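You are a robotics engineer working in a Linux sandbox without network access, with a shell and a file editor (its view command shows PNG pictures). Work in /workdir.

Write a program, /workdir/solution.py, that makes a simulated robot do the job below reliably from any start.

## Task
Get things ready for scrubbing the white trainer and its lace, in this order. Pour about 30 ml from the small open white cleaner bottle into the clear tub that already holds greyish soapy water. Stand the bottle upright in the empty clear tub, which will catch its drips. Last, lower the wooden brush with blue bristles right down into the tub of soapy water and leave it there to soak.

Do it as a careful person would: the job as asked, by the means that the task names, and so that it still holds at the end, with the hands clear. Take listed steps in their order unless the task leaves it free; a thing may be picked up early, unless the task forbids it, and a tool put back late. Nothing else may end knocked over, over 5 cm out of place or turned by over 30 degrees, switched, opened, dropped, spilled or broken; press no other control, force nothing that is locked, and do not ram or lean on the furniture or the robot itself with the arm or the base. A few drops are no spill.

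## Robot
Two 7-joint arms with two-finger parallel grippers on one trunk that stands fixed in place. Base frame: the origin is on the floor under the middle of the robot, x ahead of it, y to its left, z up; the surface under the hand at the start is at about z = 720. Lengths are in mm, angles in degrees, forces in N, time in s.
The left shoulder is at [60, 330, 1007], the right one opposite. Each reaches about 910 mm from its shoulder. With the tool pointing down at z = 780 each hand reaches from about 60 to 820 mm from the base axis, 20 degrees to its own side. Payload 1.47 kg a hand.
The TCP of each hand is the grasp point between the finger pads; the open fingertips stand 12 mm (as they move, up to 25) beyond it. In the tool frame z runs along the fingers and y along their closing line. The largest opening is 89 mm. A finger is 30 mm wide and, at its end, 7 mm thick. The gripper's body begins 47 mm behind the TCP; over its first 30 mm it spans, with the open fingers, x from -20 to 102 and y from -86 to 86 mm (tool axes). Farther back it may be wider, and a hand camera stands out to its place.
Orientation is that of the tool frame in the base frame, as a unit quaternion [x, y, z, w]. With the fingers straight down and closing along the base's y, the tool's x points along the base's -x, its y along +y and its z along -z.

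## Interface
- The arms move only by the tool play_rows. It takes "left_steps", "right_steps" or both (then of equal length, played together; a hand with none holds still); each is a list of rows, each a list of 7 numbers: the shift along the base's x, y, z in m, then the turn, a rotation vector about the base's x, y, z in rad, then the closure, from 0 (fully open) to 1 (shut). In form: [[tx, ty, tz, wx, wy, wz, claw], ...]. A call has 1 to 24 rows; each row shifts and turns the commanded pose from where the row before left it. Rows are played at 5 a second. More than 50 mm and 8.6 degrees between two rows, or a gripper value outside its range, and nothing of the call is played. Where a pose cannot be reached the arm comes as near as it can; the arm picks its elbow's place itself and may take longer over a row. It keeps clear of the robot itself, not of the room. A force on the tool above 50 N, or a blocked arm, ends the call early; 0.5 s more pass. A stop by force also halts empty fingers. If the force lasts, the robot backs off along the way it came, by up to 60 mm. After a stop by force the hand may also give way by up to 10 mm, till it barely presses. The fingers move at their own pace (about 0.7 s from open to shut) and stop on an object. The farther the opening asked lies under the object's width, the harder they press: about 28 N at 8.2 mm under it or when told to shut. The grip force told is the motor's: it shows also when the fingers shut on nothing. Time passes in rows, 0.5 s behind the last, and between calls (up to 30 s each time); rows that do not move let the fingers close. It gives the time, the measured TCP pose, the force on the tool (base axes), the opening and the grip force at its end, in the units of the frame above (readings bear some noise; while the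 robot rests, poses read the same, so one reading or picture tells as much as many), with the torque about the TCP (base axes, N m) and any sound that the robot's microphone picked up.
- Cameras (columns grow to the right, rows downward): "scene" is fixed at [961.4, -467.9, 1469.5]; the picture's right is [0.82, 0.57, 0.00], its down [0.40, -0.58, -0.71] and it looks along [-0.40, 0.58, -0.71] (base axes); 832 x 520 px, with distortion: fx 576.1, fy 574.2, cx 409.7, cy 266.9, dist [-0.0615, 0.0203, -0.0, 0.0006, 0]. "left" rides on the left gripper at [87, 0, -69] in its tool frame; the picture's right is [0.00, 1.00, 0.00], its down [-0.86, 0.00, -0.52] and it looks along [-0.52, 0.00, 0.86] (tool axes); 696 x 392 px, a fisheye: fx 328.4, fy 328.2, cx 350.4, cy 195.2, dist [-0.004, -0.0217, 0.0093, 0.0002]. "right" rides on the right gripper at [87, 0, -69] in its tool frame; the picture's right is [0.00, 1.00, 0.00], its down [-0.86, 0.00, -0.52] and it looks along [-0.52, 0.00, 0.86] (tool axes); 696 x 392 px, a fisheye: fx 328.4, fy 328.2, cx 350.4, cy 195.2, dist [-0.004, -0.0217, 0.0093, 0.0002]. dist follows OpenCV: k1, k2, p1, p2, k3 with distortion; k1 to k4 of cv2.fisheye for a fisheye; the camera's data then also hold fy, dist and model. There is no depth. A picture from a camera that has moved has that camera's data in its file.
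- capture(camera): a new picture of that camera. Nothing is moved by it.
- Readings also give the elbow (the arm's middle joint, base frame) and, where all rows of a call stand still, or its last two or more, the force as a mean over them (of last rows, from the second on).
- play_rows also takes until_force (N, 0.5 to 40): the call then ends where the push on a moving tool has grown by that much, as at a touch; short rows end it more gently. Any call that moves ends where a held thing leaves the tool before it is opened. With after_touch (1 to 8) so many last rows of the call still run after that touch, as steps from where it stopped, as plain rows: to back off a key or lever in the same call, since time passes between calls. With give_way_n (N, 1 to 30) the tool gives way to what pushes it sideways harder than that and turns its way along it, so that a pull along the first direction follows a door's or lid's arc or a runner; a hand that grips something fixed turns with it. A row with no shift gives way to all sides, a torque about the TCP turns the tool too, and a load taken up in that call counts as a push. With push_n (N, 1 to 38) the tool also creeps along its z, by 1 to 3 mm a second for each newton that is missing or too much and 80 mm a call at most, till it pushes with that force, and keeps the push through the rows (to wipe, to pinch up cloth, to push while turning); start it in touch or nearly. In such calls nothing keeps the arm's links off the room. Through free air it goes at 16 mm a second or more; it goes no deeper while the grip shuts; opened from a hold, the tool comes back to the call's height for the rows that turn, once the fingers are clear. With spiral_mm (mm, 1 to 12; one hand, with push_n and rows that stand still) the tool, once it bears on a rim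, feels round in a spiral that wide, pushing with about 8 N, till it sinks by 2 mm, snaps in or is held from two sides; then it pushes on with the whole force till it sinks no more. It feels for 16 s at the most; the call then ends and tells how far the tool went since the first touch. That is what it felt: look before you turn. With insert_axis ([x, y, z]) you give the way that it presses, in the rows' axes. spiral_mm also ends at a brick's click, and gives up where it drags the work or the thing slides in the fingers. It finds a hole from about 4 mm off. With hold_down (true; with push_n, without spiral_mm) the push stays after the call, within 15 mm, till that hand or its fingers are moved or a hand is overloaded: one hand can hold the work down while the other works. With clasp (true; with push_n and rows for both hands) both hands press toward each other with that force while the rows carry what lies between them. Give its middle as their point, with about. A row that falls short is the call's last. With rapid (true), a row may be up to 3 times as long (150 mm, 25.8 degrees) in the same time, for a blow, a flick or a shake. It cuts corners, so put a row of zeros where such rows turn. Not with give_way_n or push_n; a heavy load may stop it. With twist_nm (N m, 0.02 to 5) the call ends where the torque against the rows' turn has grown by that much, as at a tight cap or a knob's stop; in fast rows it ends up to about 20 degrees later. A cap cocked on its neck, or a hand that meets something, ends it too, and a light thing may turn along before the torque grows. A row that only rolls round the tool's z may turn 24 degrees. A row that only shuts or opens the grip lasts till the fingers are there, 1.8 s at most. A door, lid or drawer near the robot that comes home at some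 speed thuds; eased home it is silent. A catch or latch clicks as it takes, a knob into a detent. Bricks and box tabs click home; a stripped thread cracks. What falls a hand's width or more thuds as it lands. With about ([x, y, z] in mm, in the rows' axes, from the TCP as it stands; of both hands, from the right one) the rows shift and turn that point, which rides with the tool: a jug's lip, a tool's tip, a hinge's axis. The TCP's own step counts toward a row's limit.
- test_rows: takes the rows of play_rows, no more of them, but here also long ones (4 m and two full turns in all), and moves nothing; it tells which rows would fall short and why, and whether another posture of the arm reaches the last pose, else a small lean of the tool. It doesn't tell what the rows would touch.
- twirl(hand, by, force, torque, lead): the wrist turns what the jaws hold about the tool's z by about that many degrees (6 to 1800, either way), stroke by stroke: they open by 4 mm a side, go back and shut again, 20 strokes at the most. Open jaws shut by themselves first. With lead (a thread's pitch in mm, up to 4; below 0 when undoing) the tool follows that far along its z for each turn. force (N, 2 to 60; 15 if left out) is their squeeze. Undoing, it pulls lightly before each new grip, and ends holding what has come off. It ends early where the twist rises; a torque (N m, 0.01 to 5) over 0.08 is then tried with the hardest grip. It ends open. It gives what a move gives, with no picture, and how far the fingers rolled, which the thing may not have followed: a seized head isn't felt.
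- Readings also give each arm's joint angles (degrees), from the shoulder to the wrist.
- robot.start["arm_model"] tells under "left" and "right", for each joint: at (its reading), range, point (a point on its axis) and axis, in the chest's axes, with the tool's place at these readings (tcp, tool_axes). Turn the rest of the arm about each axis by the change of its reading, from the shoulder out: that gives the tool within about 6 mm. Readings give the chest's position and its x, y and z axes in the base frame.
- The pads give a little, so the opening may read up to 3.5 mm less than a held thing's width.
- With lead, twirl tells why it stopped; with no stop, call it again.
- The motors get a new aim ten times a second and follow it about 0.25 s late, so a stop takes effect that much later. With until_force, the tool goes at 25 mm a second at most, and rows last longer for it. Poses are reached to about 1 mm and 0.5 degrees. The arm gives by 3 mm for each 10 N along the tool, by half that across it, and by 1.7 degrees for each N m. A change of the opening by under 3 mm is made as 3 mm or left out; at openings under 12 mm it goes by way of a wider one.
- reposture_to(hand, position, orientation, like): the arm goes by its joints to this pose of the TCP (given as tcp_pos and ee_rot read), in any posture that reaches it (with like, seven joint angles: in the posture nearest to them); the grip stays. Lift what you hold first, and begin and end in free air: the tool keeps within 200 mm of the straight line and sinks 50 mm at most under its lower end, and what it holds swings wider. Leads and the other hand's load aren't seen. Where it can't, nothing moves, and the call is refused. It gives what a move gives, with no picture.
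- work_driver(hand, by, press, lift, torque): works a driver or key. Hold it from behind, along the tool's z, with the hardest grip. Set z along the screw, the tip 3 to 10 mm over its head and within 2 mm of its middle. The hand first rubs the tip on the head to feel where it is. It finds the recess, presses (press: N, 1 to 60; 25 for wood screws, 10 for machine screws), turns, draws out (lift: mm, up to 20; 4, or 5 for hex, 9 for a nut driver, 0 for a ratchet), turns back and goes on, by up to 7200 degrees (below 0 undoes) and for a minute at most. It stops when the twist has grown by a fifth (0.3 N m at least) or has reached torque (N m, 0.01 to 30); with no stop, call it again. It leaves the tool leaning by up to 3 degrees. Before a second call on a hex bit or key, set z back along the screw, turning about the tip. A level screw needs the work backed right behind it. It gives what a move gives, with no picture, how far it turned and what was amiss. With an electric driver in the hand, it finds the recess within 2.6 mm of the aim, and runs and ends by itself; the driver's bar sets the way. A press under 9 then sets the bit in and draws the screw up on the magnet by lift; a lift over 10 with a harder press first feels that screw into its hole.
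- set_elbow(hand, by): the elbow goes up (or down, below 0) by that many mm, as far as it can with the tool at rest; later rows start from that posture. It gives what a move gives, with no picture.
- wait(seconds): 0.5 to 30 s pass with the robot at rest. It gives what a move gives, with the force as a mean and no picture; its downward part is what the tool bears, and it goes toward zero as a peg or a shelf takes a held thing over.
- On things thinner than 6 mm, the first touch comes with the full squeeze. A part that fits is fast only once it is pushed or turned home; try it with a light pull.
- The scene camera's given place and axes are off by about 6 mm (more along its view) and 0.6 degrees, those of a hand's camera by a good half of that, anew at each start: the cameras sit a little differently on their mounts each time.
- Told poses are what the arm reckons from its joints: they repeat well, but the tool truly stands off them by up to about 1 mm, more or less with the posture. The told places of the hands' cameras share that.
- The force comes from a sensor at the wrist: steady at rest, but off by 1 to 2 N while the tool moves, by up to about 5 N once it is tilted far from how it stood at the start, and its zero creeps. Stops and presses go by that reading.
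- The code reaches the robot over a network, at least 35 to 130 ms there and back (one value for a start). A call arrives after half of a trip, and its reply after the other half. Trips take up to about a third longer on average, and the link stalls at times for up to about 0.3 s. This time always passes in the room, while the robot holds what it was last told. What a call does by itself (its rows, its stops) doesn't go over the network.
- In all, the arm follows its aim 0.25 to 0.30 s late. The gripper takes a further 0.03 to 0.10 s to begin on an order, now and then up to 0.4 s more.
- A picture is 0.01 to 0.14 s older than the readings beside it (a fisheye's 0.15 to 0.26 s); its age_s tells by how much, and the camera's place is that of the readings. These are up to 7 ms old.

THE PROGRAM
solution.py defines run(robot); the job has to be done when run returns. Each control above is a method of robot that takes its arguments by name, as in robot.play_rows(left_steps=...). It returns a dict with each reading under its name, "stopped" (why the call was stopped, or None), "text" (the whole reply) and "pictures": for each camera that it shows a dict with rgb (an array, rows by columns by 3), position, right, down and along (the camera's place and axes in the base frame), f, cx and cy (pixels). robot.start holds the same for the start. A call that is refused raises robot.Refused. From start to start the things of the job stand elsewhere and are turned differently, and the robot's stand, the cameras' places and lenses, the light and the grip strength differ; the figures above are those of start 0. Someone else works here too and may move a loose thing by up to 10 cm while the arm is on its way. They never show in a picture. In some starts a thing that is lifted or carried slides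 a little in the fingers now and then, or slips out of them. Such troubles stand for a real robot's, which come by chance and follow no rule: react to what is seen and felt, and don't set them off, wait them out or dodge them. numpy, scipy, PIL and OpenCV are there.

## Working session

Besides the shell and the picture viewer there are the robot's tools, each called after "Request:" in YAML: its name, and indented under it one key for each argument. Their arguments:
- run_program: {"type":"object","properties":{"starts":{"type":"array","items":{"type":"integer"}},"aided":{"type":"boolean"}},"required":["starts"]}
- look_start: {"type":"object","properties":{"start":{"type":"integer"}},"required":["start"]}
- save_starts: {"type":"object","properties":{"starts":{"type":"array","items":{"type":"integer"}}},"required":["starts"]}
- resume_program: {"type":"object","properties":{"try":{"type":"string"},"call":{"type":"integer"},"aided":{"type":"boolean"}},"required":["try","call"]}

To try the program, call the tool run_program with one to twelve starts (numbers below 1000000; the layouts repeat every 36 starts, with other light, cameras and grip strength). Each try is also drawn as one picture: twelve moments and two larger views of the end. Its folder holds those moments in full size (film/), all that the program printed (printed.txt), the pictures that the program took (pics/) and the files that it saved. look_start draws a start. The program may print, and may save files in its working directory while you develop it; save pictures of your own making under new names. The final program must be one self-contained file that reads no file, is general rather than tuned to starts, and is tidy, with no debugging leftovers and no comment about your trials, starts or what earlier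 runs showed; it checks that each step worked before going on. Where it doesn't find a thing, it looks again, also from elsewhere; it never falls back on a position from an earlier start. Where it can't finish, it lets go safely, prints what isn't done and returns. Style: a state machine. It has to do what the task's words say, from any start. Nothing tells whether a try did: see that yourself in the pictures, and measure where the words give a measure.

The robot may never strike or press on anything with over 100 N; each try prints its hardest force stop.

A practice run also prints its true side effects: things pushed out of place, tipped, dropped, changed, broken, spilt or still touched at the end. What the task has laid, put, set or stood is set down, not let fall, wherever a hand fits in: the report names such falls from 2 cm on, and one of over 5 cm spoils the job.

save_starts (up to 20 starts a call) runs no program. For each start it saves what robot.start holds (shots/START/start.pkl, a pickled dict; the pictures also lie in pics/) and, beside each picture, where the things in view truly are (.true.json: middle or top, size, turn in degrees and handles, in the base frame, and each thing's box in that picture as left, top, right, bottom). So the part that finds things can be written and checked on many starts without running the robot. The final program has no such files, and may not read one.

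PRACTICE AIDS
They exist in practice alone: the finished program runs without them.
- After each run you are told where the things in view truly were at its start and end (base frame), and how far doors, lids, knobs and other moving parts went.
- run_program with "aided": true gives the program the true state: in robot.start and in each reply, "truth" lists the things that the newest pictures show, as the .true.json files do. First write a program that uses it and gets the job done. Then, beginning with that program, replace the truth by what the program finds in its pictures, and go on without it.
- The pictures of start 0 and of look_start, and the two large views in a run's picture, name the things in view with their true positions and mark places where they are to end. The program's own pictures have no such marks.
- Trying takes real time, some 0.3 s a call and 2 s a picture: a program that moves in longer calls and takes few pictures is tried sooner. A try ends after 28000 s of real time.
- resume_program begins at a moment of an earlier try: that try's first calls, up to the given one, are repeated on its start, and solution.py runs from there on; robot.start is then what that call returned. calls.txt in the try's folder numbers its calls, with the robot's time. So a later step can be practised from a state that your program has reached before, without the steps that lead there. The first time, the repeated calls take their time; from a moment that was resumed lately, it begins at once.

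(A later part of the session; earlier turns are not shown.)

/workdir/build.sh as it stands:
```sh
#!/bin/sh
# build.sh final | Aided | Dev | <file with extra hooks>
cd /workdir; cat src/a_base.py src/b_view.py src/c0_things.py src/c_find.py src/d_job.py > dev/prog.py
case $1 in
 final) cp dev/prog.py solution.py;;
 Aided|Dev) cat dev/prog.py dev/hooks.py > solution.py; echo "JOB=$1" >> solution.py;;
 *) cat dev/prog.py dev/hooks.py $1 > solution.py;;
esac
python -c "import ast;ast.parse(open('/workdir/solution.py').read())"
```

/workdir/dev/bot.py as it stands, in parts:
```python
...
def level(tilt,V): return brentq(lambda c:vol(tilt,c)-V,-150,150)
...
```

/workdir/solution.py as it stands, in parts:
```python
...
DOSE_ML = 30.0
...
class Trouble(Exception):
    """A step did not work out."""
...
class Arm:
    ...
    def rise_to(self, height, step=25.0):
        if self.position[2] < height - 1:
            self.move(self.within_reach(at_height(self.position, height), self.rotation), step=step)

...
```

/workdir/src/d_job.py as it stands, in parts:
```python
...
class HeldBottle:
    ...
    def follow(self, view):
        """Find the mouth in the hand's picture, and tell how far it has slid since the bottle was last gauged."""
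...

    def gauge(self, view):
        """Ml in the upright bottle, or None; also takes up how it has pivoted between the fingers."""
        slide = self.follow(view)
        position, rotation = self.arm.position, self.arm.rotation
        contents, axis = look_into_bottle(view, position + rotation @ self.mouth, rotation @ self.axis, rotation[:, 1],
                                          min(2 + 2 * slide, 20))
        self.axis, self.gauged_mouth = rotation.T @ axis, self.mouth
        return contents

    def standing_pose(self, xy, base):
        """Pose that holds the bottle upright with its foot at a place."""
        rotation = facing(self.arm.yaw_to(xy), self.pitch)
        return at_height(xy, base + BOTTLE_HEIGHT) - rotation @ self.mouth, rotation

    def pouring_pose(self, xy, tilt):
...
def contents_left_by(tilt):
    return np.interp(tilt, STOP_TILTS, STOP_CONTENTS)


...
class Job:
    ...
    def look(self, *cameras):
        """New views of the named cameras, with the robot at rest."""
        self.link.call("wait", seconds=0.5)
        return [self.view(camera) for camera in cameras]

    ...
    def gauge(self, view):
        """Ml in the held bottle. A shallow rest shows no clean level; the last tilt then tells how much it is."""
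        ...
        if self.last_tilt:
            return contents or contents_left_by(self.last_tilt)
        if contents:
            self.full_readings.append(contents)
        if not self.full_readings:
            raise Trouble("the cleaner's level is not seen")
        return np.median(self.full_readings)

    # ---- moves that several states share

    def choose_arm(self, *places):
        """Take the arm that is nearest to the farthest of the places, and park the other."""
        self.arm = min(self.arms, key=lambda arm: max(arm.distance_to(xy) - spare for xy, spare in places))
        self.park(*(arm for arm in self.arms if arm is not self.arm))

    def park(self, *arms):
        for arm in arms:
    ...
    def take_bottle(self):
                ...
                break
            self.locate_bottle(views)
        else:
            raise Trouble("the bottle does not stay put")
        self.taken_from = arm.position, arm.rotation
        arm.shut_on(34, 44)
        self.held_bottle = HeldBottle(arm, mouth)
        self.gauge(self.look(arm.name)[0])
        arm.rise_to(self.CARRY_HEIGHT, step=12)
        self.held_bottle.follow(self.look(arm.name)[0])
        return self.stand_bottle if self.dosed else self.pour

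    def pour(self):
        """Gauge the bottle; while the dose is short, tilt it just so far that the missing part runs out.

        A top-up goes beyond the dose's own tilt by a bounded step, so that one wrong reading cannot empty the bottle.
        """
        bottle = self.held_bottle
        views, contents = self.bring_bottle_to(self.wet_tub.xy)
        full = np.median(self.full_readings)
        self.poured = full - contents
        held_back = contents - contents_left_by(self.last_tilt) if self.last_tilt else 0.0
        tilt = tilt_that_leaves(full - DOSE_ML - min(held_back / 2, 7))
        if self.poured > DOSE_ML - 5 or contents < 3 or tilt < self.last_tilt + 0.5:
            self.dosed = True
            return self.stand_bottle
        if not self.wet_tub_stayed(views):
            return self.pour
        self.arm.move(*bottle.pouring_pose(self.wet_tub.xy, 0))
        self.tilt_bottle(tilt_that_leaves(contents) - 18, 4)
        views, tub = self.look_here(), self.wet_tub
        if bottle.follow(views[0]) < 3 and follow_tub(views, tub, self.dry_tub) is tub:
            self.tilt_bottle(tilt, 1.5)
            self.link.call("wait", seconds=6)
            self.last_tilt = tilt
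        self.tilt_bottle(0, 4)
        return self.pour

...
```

View /workdir/view/a.png

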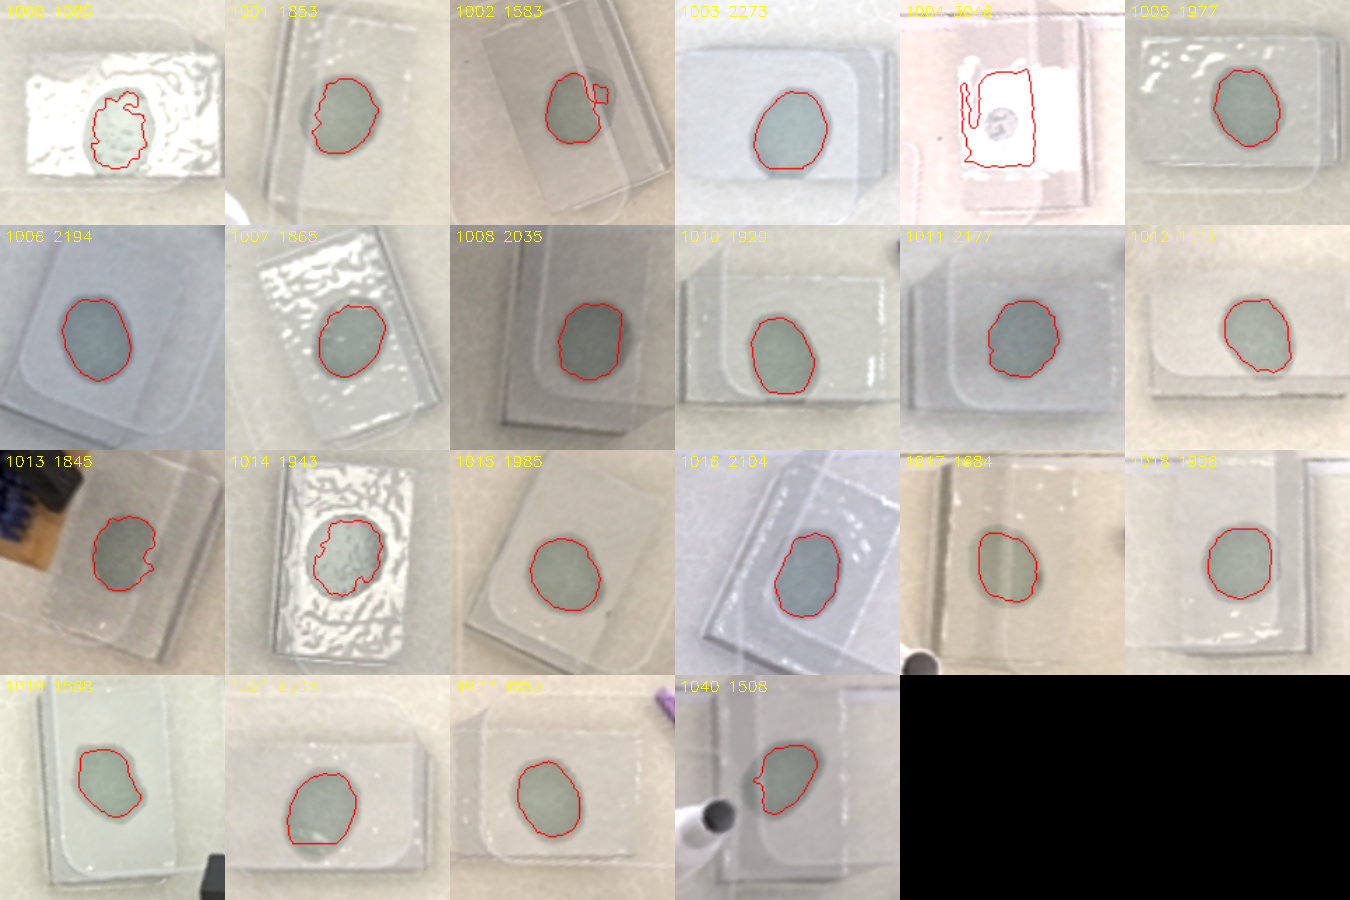

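```bash
cd /workdir; python - <<'E'
p='/workdir/src/d_job.py';s=open(p).read()
old=s[s.index('    def gauge(self, view):\n        """Ml in the held bottle. A shallow'):s.index('    # ---- moves that several states share')]
new='''    def gauge(self, view):
        """Ml in the held bottle: the median of all levels seen before the pour, or None if none was seen.

        After it, the level and what the last tilt leaves count alike; a shallow rest shows no clean level.
        """
        contents = self.held_bottle.gauge(view)
        if self.last_tilt:
            expected = contents_left_by(self.last_tilt)
            return (expected + (contents or expected)) / 2
        if contents:
            self.full_readings.append(contents)
        return np.median(self.full_readings) if self.full_readings else None

'''
s=s.replace(old,new)
s=s.replace('''        arm.rise_to(self.CARRY_HEIGHT, step=12)
        self.held_bottle.follow(self.look(arm.name)[0])
''','''        arm.rise_to(self.CARRY_HEIGHT, step=12)
        self.gauge(self.look(arm.name)[0])
''')
s=s.replace('''        full = np.median(self.full_readings)
        self.poured''','''        if contents is None:
            raise Trouble("the cleaner's level is not seen")
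        full = np.median(self.full_readings)
        self.poured''')
s=s.replace("min(held_back / 2, 7))","min(held_back, 7))").replace("if self.poured > DOSE_ML - 5 or","if self.poured > DOSE_ML - 4 or")
open(p,'w').write(s)
E
./build.sh final; sed -n '/^class Job/,$p' solution.py
```

```text
class Job:
    """The state machine. Each state is a method that returns the next state, or None at the end."""

    TRAVEL_HEIGHT = TABLE + 240
    CARRY_HEIGHT = TABLE + 205
    MOST_VISITS = 12

    def __init__(self, robot):
        self.link = Link(robot)
        self.arms = [Arm(self.link, name) for name in ("left", "right")]
        self.visits = Counter()
        self.scene_error = np.zeros(3)
        self.bottle = self.brush = self.wet_tub = self.dry_tub = None
        self.held_bottle = self.brush_grip = self.taken_from = None
        self.bumps = []
        self.full_readings = []
        self.last_tilt = self.poured = 0.0
        self.dosed = self.bottle_stands = self.brush_soaks = self.hands_clear = False

    def run(self):
        state = self.survey
        while state and self.visits[self.withdraw] < self.MOST_VISITS:
            if self.visits[state] == self.MOST_VISITS:
                state = self.withdraw
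            self.visits[state] += 1
            try:
                state = state()
            except Trouble as trouble:
                print(f"{state.__name__}: {trouble}")
                state = self.withdraw if state == self.withdraw else self.recover
        self.report()

    def next_step(self):
        if not self.bottle_stands:
            return self.take_bottle
        return self.withdraw if self.brush_soaks else self.take_brush

    def report(self):
        steps = {"pouring the cleaner": self.dosed, "standing the bottle in the empty tub": self.bottle_stands,
                 "putting the brush in the soapy water": self.brush_soaks, "moving the hands clear": self.hands_clear}
        if all(steps.values()):
            print(f"Done: about {self.poured:.0f} ml poured, the bottle stands in the empty tub, the brush soaks.")
        else:
            print("Not done:", "; ".join(step for step, done in steps.items() if not done))

    # ---- looking

    def look(self, *cameras):
        """New views of the named cameras, with the robot at rest."""
        self.link.call("wait", seconds=0.5)
        return [self.view(camera) for camera in cameras]

    def view(self, camera):
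        spheres = self.held_bottle.spheres() if self.held_bottle else []
        for arm in self.arms:
            links, gripper = arm.spheres()
            spheres += gripper if arm.name == camera else links + gripper
        picture = self.link.robot.capture(camera=camera)["pictures"][camera]
        return View(picture, spheres, self.scene_error if camera == "scene" else 0)

    def look_here(self):
        return self.look(self.arm.name, "scene")

    def look_over(self, xy, short, height, pitch):
        """Bring the working hand to stand short of a place, but not so near that the arm winds up, and look."""
        arm = self.arm
        short = min(short, arm.distance_to(xy) - NEAREST_REACH)
        yaw = arm.yaw_to(xy)
        rotation = facing(yaw, pitch)
        position = arm.within_reach(at_height(xy, height) - (short - 20) * heading(yaw), rotation) - 20 * heading(yaw)
        if arm.held_width:
            arm.move(position, rotation)
        else:
            arm.rise_to(self.TRAVEL_HEIGHT)
            arm.swing_to(position, rotation)
        return self.look_here()

    def locate_bottle(self, views):
        """Find the bottle near its last place, and tell how far off that was."""
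        last, self.bottle = self.bottle, find_bottle(views, Area(self.bottle, SHIFT_RANGE))
        self.bottle_stands = self.dosed and outline_distance(self.dry_tub, WATER_HALF, self.bottle) < -8
        return np.linalg.norm(self.bottle - last)

    def locate_brush(self, views):
        """Find the brush near its last place, and tell how far its ends were off."""
        last, self.brush = self.brush, find_brush(views, Area(self.brush.xy, SHIFT_RANGE))
        self.brush_soaks = outline_distance(self.wet_tub, WATER_HALF, self.brush.xy) < -12
        return np.hypot(np.linalg.norm(self.brush.xy - last.xy), fold(self.brush.yaw - last.yaw))

    def wet_tub_stayed(self, views):
        last, self.wet_tub = self.wet_tub, follow_tub(views, self.wet_tub, self.dry_tub)
        return self.wet_tub is last

    def dry_tub_stayed(self, views):
        last, self.dry_tub = self.dry_tub, follow_tub(views, self.dry_tub, self.wet_tub)
        return self.dry_tub is last

    def gauge(self, view):
        """Ml in the held bottle: the median of all levels seen before the pour, or None if none was seen.

        After it, the level and what the last tilt leaves count alike; a shallow rest shows no clean level.
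        """
        contents = self.held_bottle.gauge(view)
        if self.last_tilt:
            expected = contents_left_by(self.last_tilt)
            return (expected + (contents or expected)) / 2
        if contents:
            self.full_readings.append(contents)
        return np.median(self.full_readings) if self.full_readings else None

    # ---- moves that several states share

    def choose_arm(self, *places):
        """Take the arm that is nearest to the farthest of the places, and park the other."""
        self.arm = min(self.arms, key=lambda arm: max(arm.distance_to(xy) - spare for xy, spare in places))
        self.park(*(arm for arm in self.arms if arm is not self.arm))

    def park(self, *arms):
        for arm in arms:
            position = np.array([470.0, arm.side * 400.0, 1040.0])
            if np.linalg.norm(arm.position - position) > 10:
                arm.rise_to(self.TRAVEL_HEIGHT)
                arm.swing_to(position, facing(-arm.side * 10, 45))

    def bring_bottle_to(self, xy):
        """Carry the bottle upright to where the hand sees a tub; give the views and the ml in the bottle."""
        for _ in range(3):
            pitch = self.held_bottle.pitch
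            views = self.look_over(xy, 140, self.CARRY_HEIGHT, pitch)
            contents = self.gauge(views[0])
            if abs(self.held_bottle.pitch - pitch) < 2.5:
                return views, contents
        raise Trouble("the bottle keeps turning in the fingers")

    def tilt_bottle(self, tilt, rate):
        """Go to a tilt by rate degrees a row, with the lip over the soapy tub."""
        bottle = self.held_bottle
        tilts = np.linspace(bottle.tilt, tilt, int(abs(tilt - bottle.tilt) / rate) + 2)[1:]
        poses = [bottle.pouring_pose(self.wet_tub.xy, tilt) for tilt in tilts]
        self.arm.play(poses)
        self.arm.confirm(*poses[-1])

    def choose_brush_grip(self):
        bumps = sum(np.linalg.norm(xy - self.brush.xy) < 15 for xy in self.bumps)
        return plan_brush_grip(self.arm, self.brush, (self.wet_tub, self.dry_tub), self.bottle, bumps)

    def brush_pose(self, place, base):
        """Pose that holds the gripped brush level at a place."""
        grip = self.brush_grip
        rotation = facing(place.yaw, 90 - grip.lean)
        position = at_height(place.xy, base + grip.position[2] - TABLE)
        return position - grip.offset * heading(place.yaw) - 16 * rotation[:, 2] * (1, 1, 0), rotation

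    def let_go(self, opening):
        self.held_bottle = None
        self.arm.open_to(opening)
        self.arm.rise_to(TABLE + 165, step=10)

    def put_back(self):
        """Set what is still in the fingers down where it was taken, and let go."""
        arm = self.arm
        if arm.closure == 1 and arm.opening > 10:
            arm.held_width = None
            position, rotation = self.taken_from
            if self.held_bottle:
                if self.held_bottle.tilt > 25:
                    self.tilt_bottle(0, 4)
                rotation = facing(bearing(rotation[:, 2]), self.held_bottle.pitch)
            if np.linalg.norm(arm.position[:2] - position[:2]) > 25:
                arm.rise_to(self.CARRY_HEIGHT)
                arm.move(arm.within_reach(at_height(position, self.CARRY_HEIGHT), rotation), rotation)
            arm.lower_onto(position, rotation, np.inf)
        self.let_go(max(arm.opening, 58))

    # ---- states

    def survey(self):
        """Find the four things from both hands, each time from somewhat other places."""
        aside = (0, 70, -70)[(self.visits[self.survey] - 1) % 3]
        views = []
        for arm in self.arms:
            arm.rise_to(self.TRAVEL_HEIGHT)
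        self.park(*self.arms)
        views += self.look("left", "right")
        self.scene_error = np.zeros(3)
        scene = self.view("scene")
        for ahead, middle, pitch in ((560, -60, 48), (650, 0, 26)):
            for arm in self.arms:
                arm.swing_to(np.array([ahead, middle + aside + arm.side * 175.0, 980.0]), facing(-arm.side * 16, pitch))
            views += self.look("left", "right")
        tubs = find_tubs(views)
        if self.wet_tub:
            self.wet_tub, self.dry_tub = sorted(tubs, key=lambda tub: tub.xy @ (self.dry_tub.xy - self.wet_tub.xy))
        else:
            self.wet_tub, self.dry_tub = wet_then_dry(views, tubs)
        self.scene_error = camera_error(scene, tubs)
        self.bottle, self.brush = find_bottle(views, BENCH), find_brush(views, BENCH)
        self.locate_bottle(views)
        self.locate_brush(views)
        return self.next_step()

    def take_bottle(self):
        """Grip the bottle from the side and lift it."""
        self.choose_arm((self.bottle, 50), (self.wet_tub.xy, 0), (self.dry_tub.xy, 0))
        arm, tubs = self.arm, (self.wet_tub, self.dry_tub)
        setback = 7 if self.visits[self.take_bottle] % 2 else 11
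        arm.open_to(72)
        self.locate_bottle(self.look_over(self.bottle, 70, self.TRAVEL_HEIGHT, 32))
        for _ in range(4):
            position, rotation = plan_bottle_grip(arm, self.bottle, tubs, setback)
            arm.rise_to(position[2] + 85)
            arm.move(position + 85 * UP, rotation)
            if self.locate_bottle(self.look_here()) > 12:
                continue
            position, rotation = plan_bottle_grip(arm, self.bottle, tubs, setback)
            arm.move(position + 70 * UP, rotation)
            if arm.move(position, rotation, step=5, touch=6):
                raise Trouble("the hand met something beside the bottle")
            arm.confirm(position, rotation, 10)
            views = self.look_here()
            mouth = find_mouth(views[0], at_height(self.bottle, TABLE + BOTTLE_HEIGHT), UP)
            if mouth is not None and np.linalg.norm(mouth[:2] - self.bottle) < 10:
                break
            self.locate_bottle(views)
        else:
            raise Trouble("the bottle does not stay put")
        self.taken_from = arm.position, arm.rotation
        arm.shut_on(34, 44)
        self.held_bottle = HeldBottle(arm, mouth)
        self.gauge(self.look(arm.name)[0])
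        arm.rise_to(self.CARRY_HEIGHT, step=12)
        self.gauge(self.look(arm.name)[0])
        return self.stand_bottle if self.dosed else self.pour

    def pour(self):
        """Gauge the bottle; while the dose is short, tilt it just so far that the missing part runs out.

        A top-up goes beyond the dose's own tilt by a bounded step, so that one wrong reading cannot empty the bottle.
        """
        bottle = self.held_bottle
        views, contents = self.bring_bottle_to(self.wet_tub.xy)
        if contents is None:
            raise Trouble("the cleaner's level is not seen")
        full = np.median(self.full_readings)
        self.poured = full - contents
        held_back = contents - contents_left_by(self.last_tilt) if self.last_tilt else 0.0
        tilt = tilt_that_leaves(full - DOSE_ML - min(held_back, 7))
        if self.poured > DOSE_ML - 4 or contents < 3 or tilt < self.last_tilt + 0.5:
            self.dosed = True
            return self.stand_bottle
        if not self.wet_tub_stayed(views):
            return self.pour
        self.arm.move(*bottle.pouring_pose(self.wet_tub.xy, 0))
        self.tilt_bottle(tilt_that_leaves(contents) - 18, 4)
        views, tub = self.look_here(), self.wet_tub
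        if bottle.follow(views[0]) < 3 and follow_tub(views, tub, self.dry_tub) is tub:
            self.tilt_bottle(tilt, 1.5)
            self.link.call("wait", seconds=6)
            self.last_tilt = tilt
        self.tilt_bottle(0, 4)
        return self.pour

    def stand_bottle(self):
        """Set the bottle down in the middle of the empty tub and let go."""
        arm, bottle = self.arm, self.held_bottle
        views, _ = self.bring_bottle_to(self.dry_tub.xy)
        if not self.dry_tub_stayed(views):
            return self.stand_bottle
        hover = bottle.standing_pose(self.dry_tub.xy, TUB_RIM + 25)
        arm.move(*hover)
        arm.confirm(*hover)
        views = self.look_here()
        ready = bottle.follow(views[0]) < 3 and self.dry_tub_stayed(views)
        if not (ready and arm.lower_onto(*bottle.standing_pose(self.dry_tub.xy, TUB_FLOOR), 15)):
            arm.rise_to(self.CARRY_HEIGHT)
            return self.stand_bottle
        self.bottle = self.dry_tub.xy
        self.let_go(58)
        views = self.look_here()
        self.dry_tub_stayed(views)
        self.locate_bottle(views)
        if not self.bottle_stands:
            raise Trouble("the bottle does not stand in the empty tub")
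        return self.next_step()

    def take_brush(self):
        """Grip the brush across its back and lift it."""
        self.choose_arm((self.brush.xy, 0), (self.wet_tub.xy, 0))
        arm = self.arm
        self.locate_brush(self.look_over(self.brush.xy, 70, self.TRAVEL_HEIGHT, 45))
        for _ in range(4):
            grip = self.choose_brush_grip()
            if grip is None:
                return self.drag_brush
            arm.open_to(grip.opening)
            hover = arm.within_reach(grip.position + 85 * UP, grip.rotation)
            arm.move(hover, grip.rotation)
            if self.locate_brush(self.look_here()) > 14:
                continue
            grip = self.choose_brush_grip() or grip
            arm.open_to(grip.opening)
            arm.move(arm.within_reach(grip.position + 45 * UP, grip.rotation), grip.rotation, step=15)
            if arm.move(grip.position, grip.rotation, step=4, touch=6) and arm.position[2] > grip.position[2] + 6:
                self.bumps.append(self.brush.xy)
                raise Trouble("the hand met something beside the brush")
            arm.confirm(grip.position, grip.rotation, 10)
            if self.locate_brush(self.look_here()) < 12:
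                break
            arm.rise_to(hover[2])
        else:
            raise Trouble("the brush does not stay put")
        self.taken_from, self.brush_grip = (arm.position, arm.rotation), grip
        arm.shut_on(30, 50)
        arm.rise_to(arm.position[2] + 50, step=10)
        return self.soak_brush if grip.lean <= TUB_LEAN else self.fetch_brush

    def drag_brush(self):
        """Press the shut fingertips on a brush that lies too far off to grip, and draw it nearer."""
        arm = self.arm
        yaw = arm.yaw_to(self.brush.xy)
        rotation = facing(yaw, 35)
        fingertip = rotation @ (-15, 0, fingertip_reach(0))
        position = arm.within_reach(at_height(self.brush.xy, TABLE + BRUSH_HEIGHT) - fingertip, rotation)
        if outline_distance(self.brush, BRUSH_HALF, position + fingertip) > -4:
            raise Trouble("the brush is out of reach")
        arm.open_to(0.0)
        arm.move(arm.within_reach(position + 40 * UP, rotation), rotation)
        if arm.move(position - 16 * UP, rotation, step=3, touch=3):
            pull = -70 * heading(yaw)
            arm.move(arm.position + pull - 2 * UP, step=6)
            self.brush = Place(self.brush.xy + pull[:2], self.brush.yaw)
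        arm.rise_to(TABLE + 130, step=15)
        return self.take_brush

    def fetch_brush(self):
        """Lay a far brush down nearer and in line with the arm, where it can be gripped more steeply."""
        arm = self.arm
        yaw = arm.yaw_to(self.brush.xy)
        spot = Place(self.brush.xy - max(0, arm.distance_to(self.brush.xy) - 775) * heading(yaw)[:2], yaw)
        position, rotation = self.brush_pose(spot, TABLE)
        arm.move(position + 45 * UP, rotation, step=15)
        if not arm.lower_onto(position, rotation, 30):
            raise Trouble("the brush does not come to rest on the table")
        self.brush = spot
        self.let_go(70)
        return self.take_brush

    def soak_brush(self):
        """Lower the brush to the floor of the soapy tub and let go."""
        arm = self.arm
        arm.rise_to(TABLE + 170)
        yaw = arm.yaw_to(self.wet_tub.xy)
        place = Place(self.wet_tub.xy, yaw + fold(self.wet_tub.yaw - yaw))
        for height in (TUB_RIM + 90, TUB_RIM + 25):
            hover = self.brush_pose(place, height)
            arm.move(*hover)
            arm.confirm(*hover)
            if not self.wet_tub_stayed(self.look_here()):
                return self.soak_brush
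        if not arm.lower_onto(*self.brush_pose(place, TUB_FLOOR), 30):
            return self.soak_brush
        self.brush = place
        self.let_go(arm.opening + 8)
        views = self.look_here()
        self.wet_tub_stayed(views)
        self.locate_brush(views)
        if not self.brush_soaks:
            raise Trouble("the brush does not lie in the soapy tub")
        return self.next_step()

    def recover(self):
        """Put back whatever is still in the fingers, and look at everything anew."""
        self.put_back()
        return self.survey

    def withdraw(self):
        """The last state, whether the job is done or given up: empty the hand and move both hands clear."""
        self.put_back()
        self.park(*self.arms)
        self.hands_clear = True


def run(robot):
    Job(robot).run()
```

```bash
cd /workdir && ./build.sh final && wc -l solution.py && awk 'length>120' solution.py | head
```

```text
1174 solution.py
```

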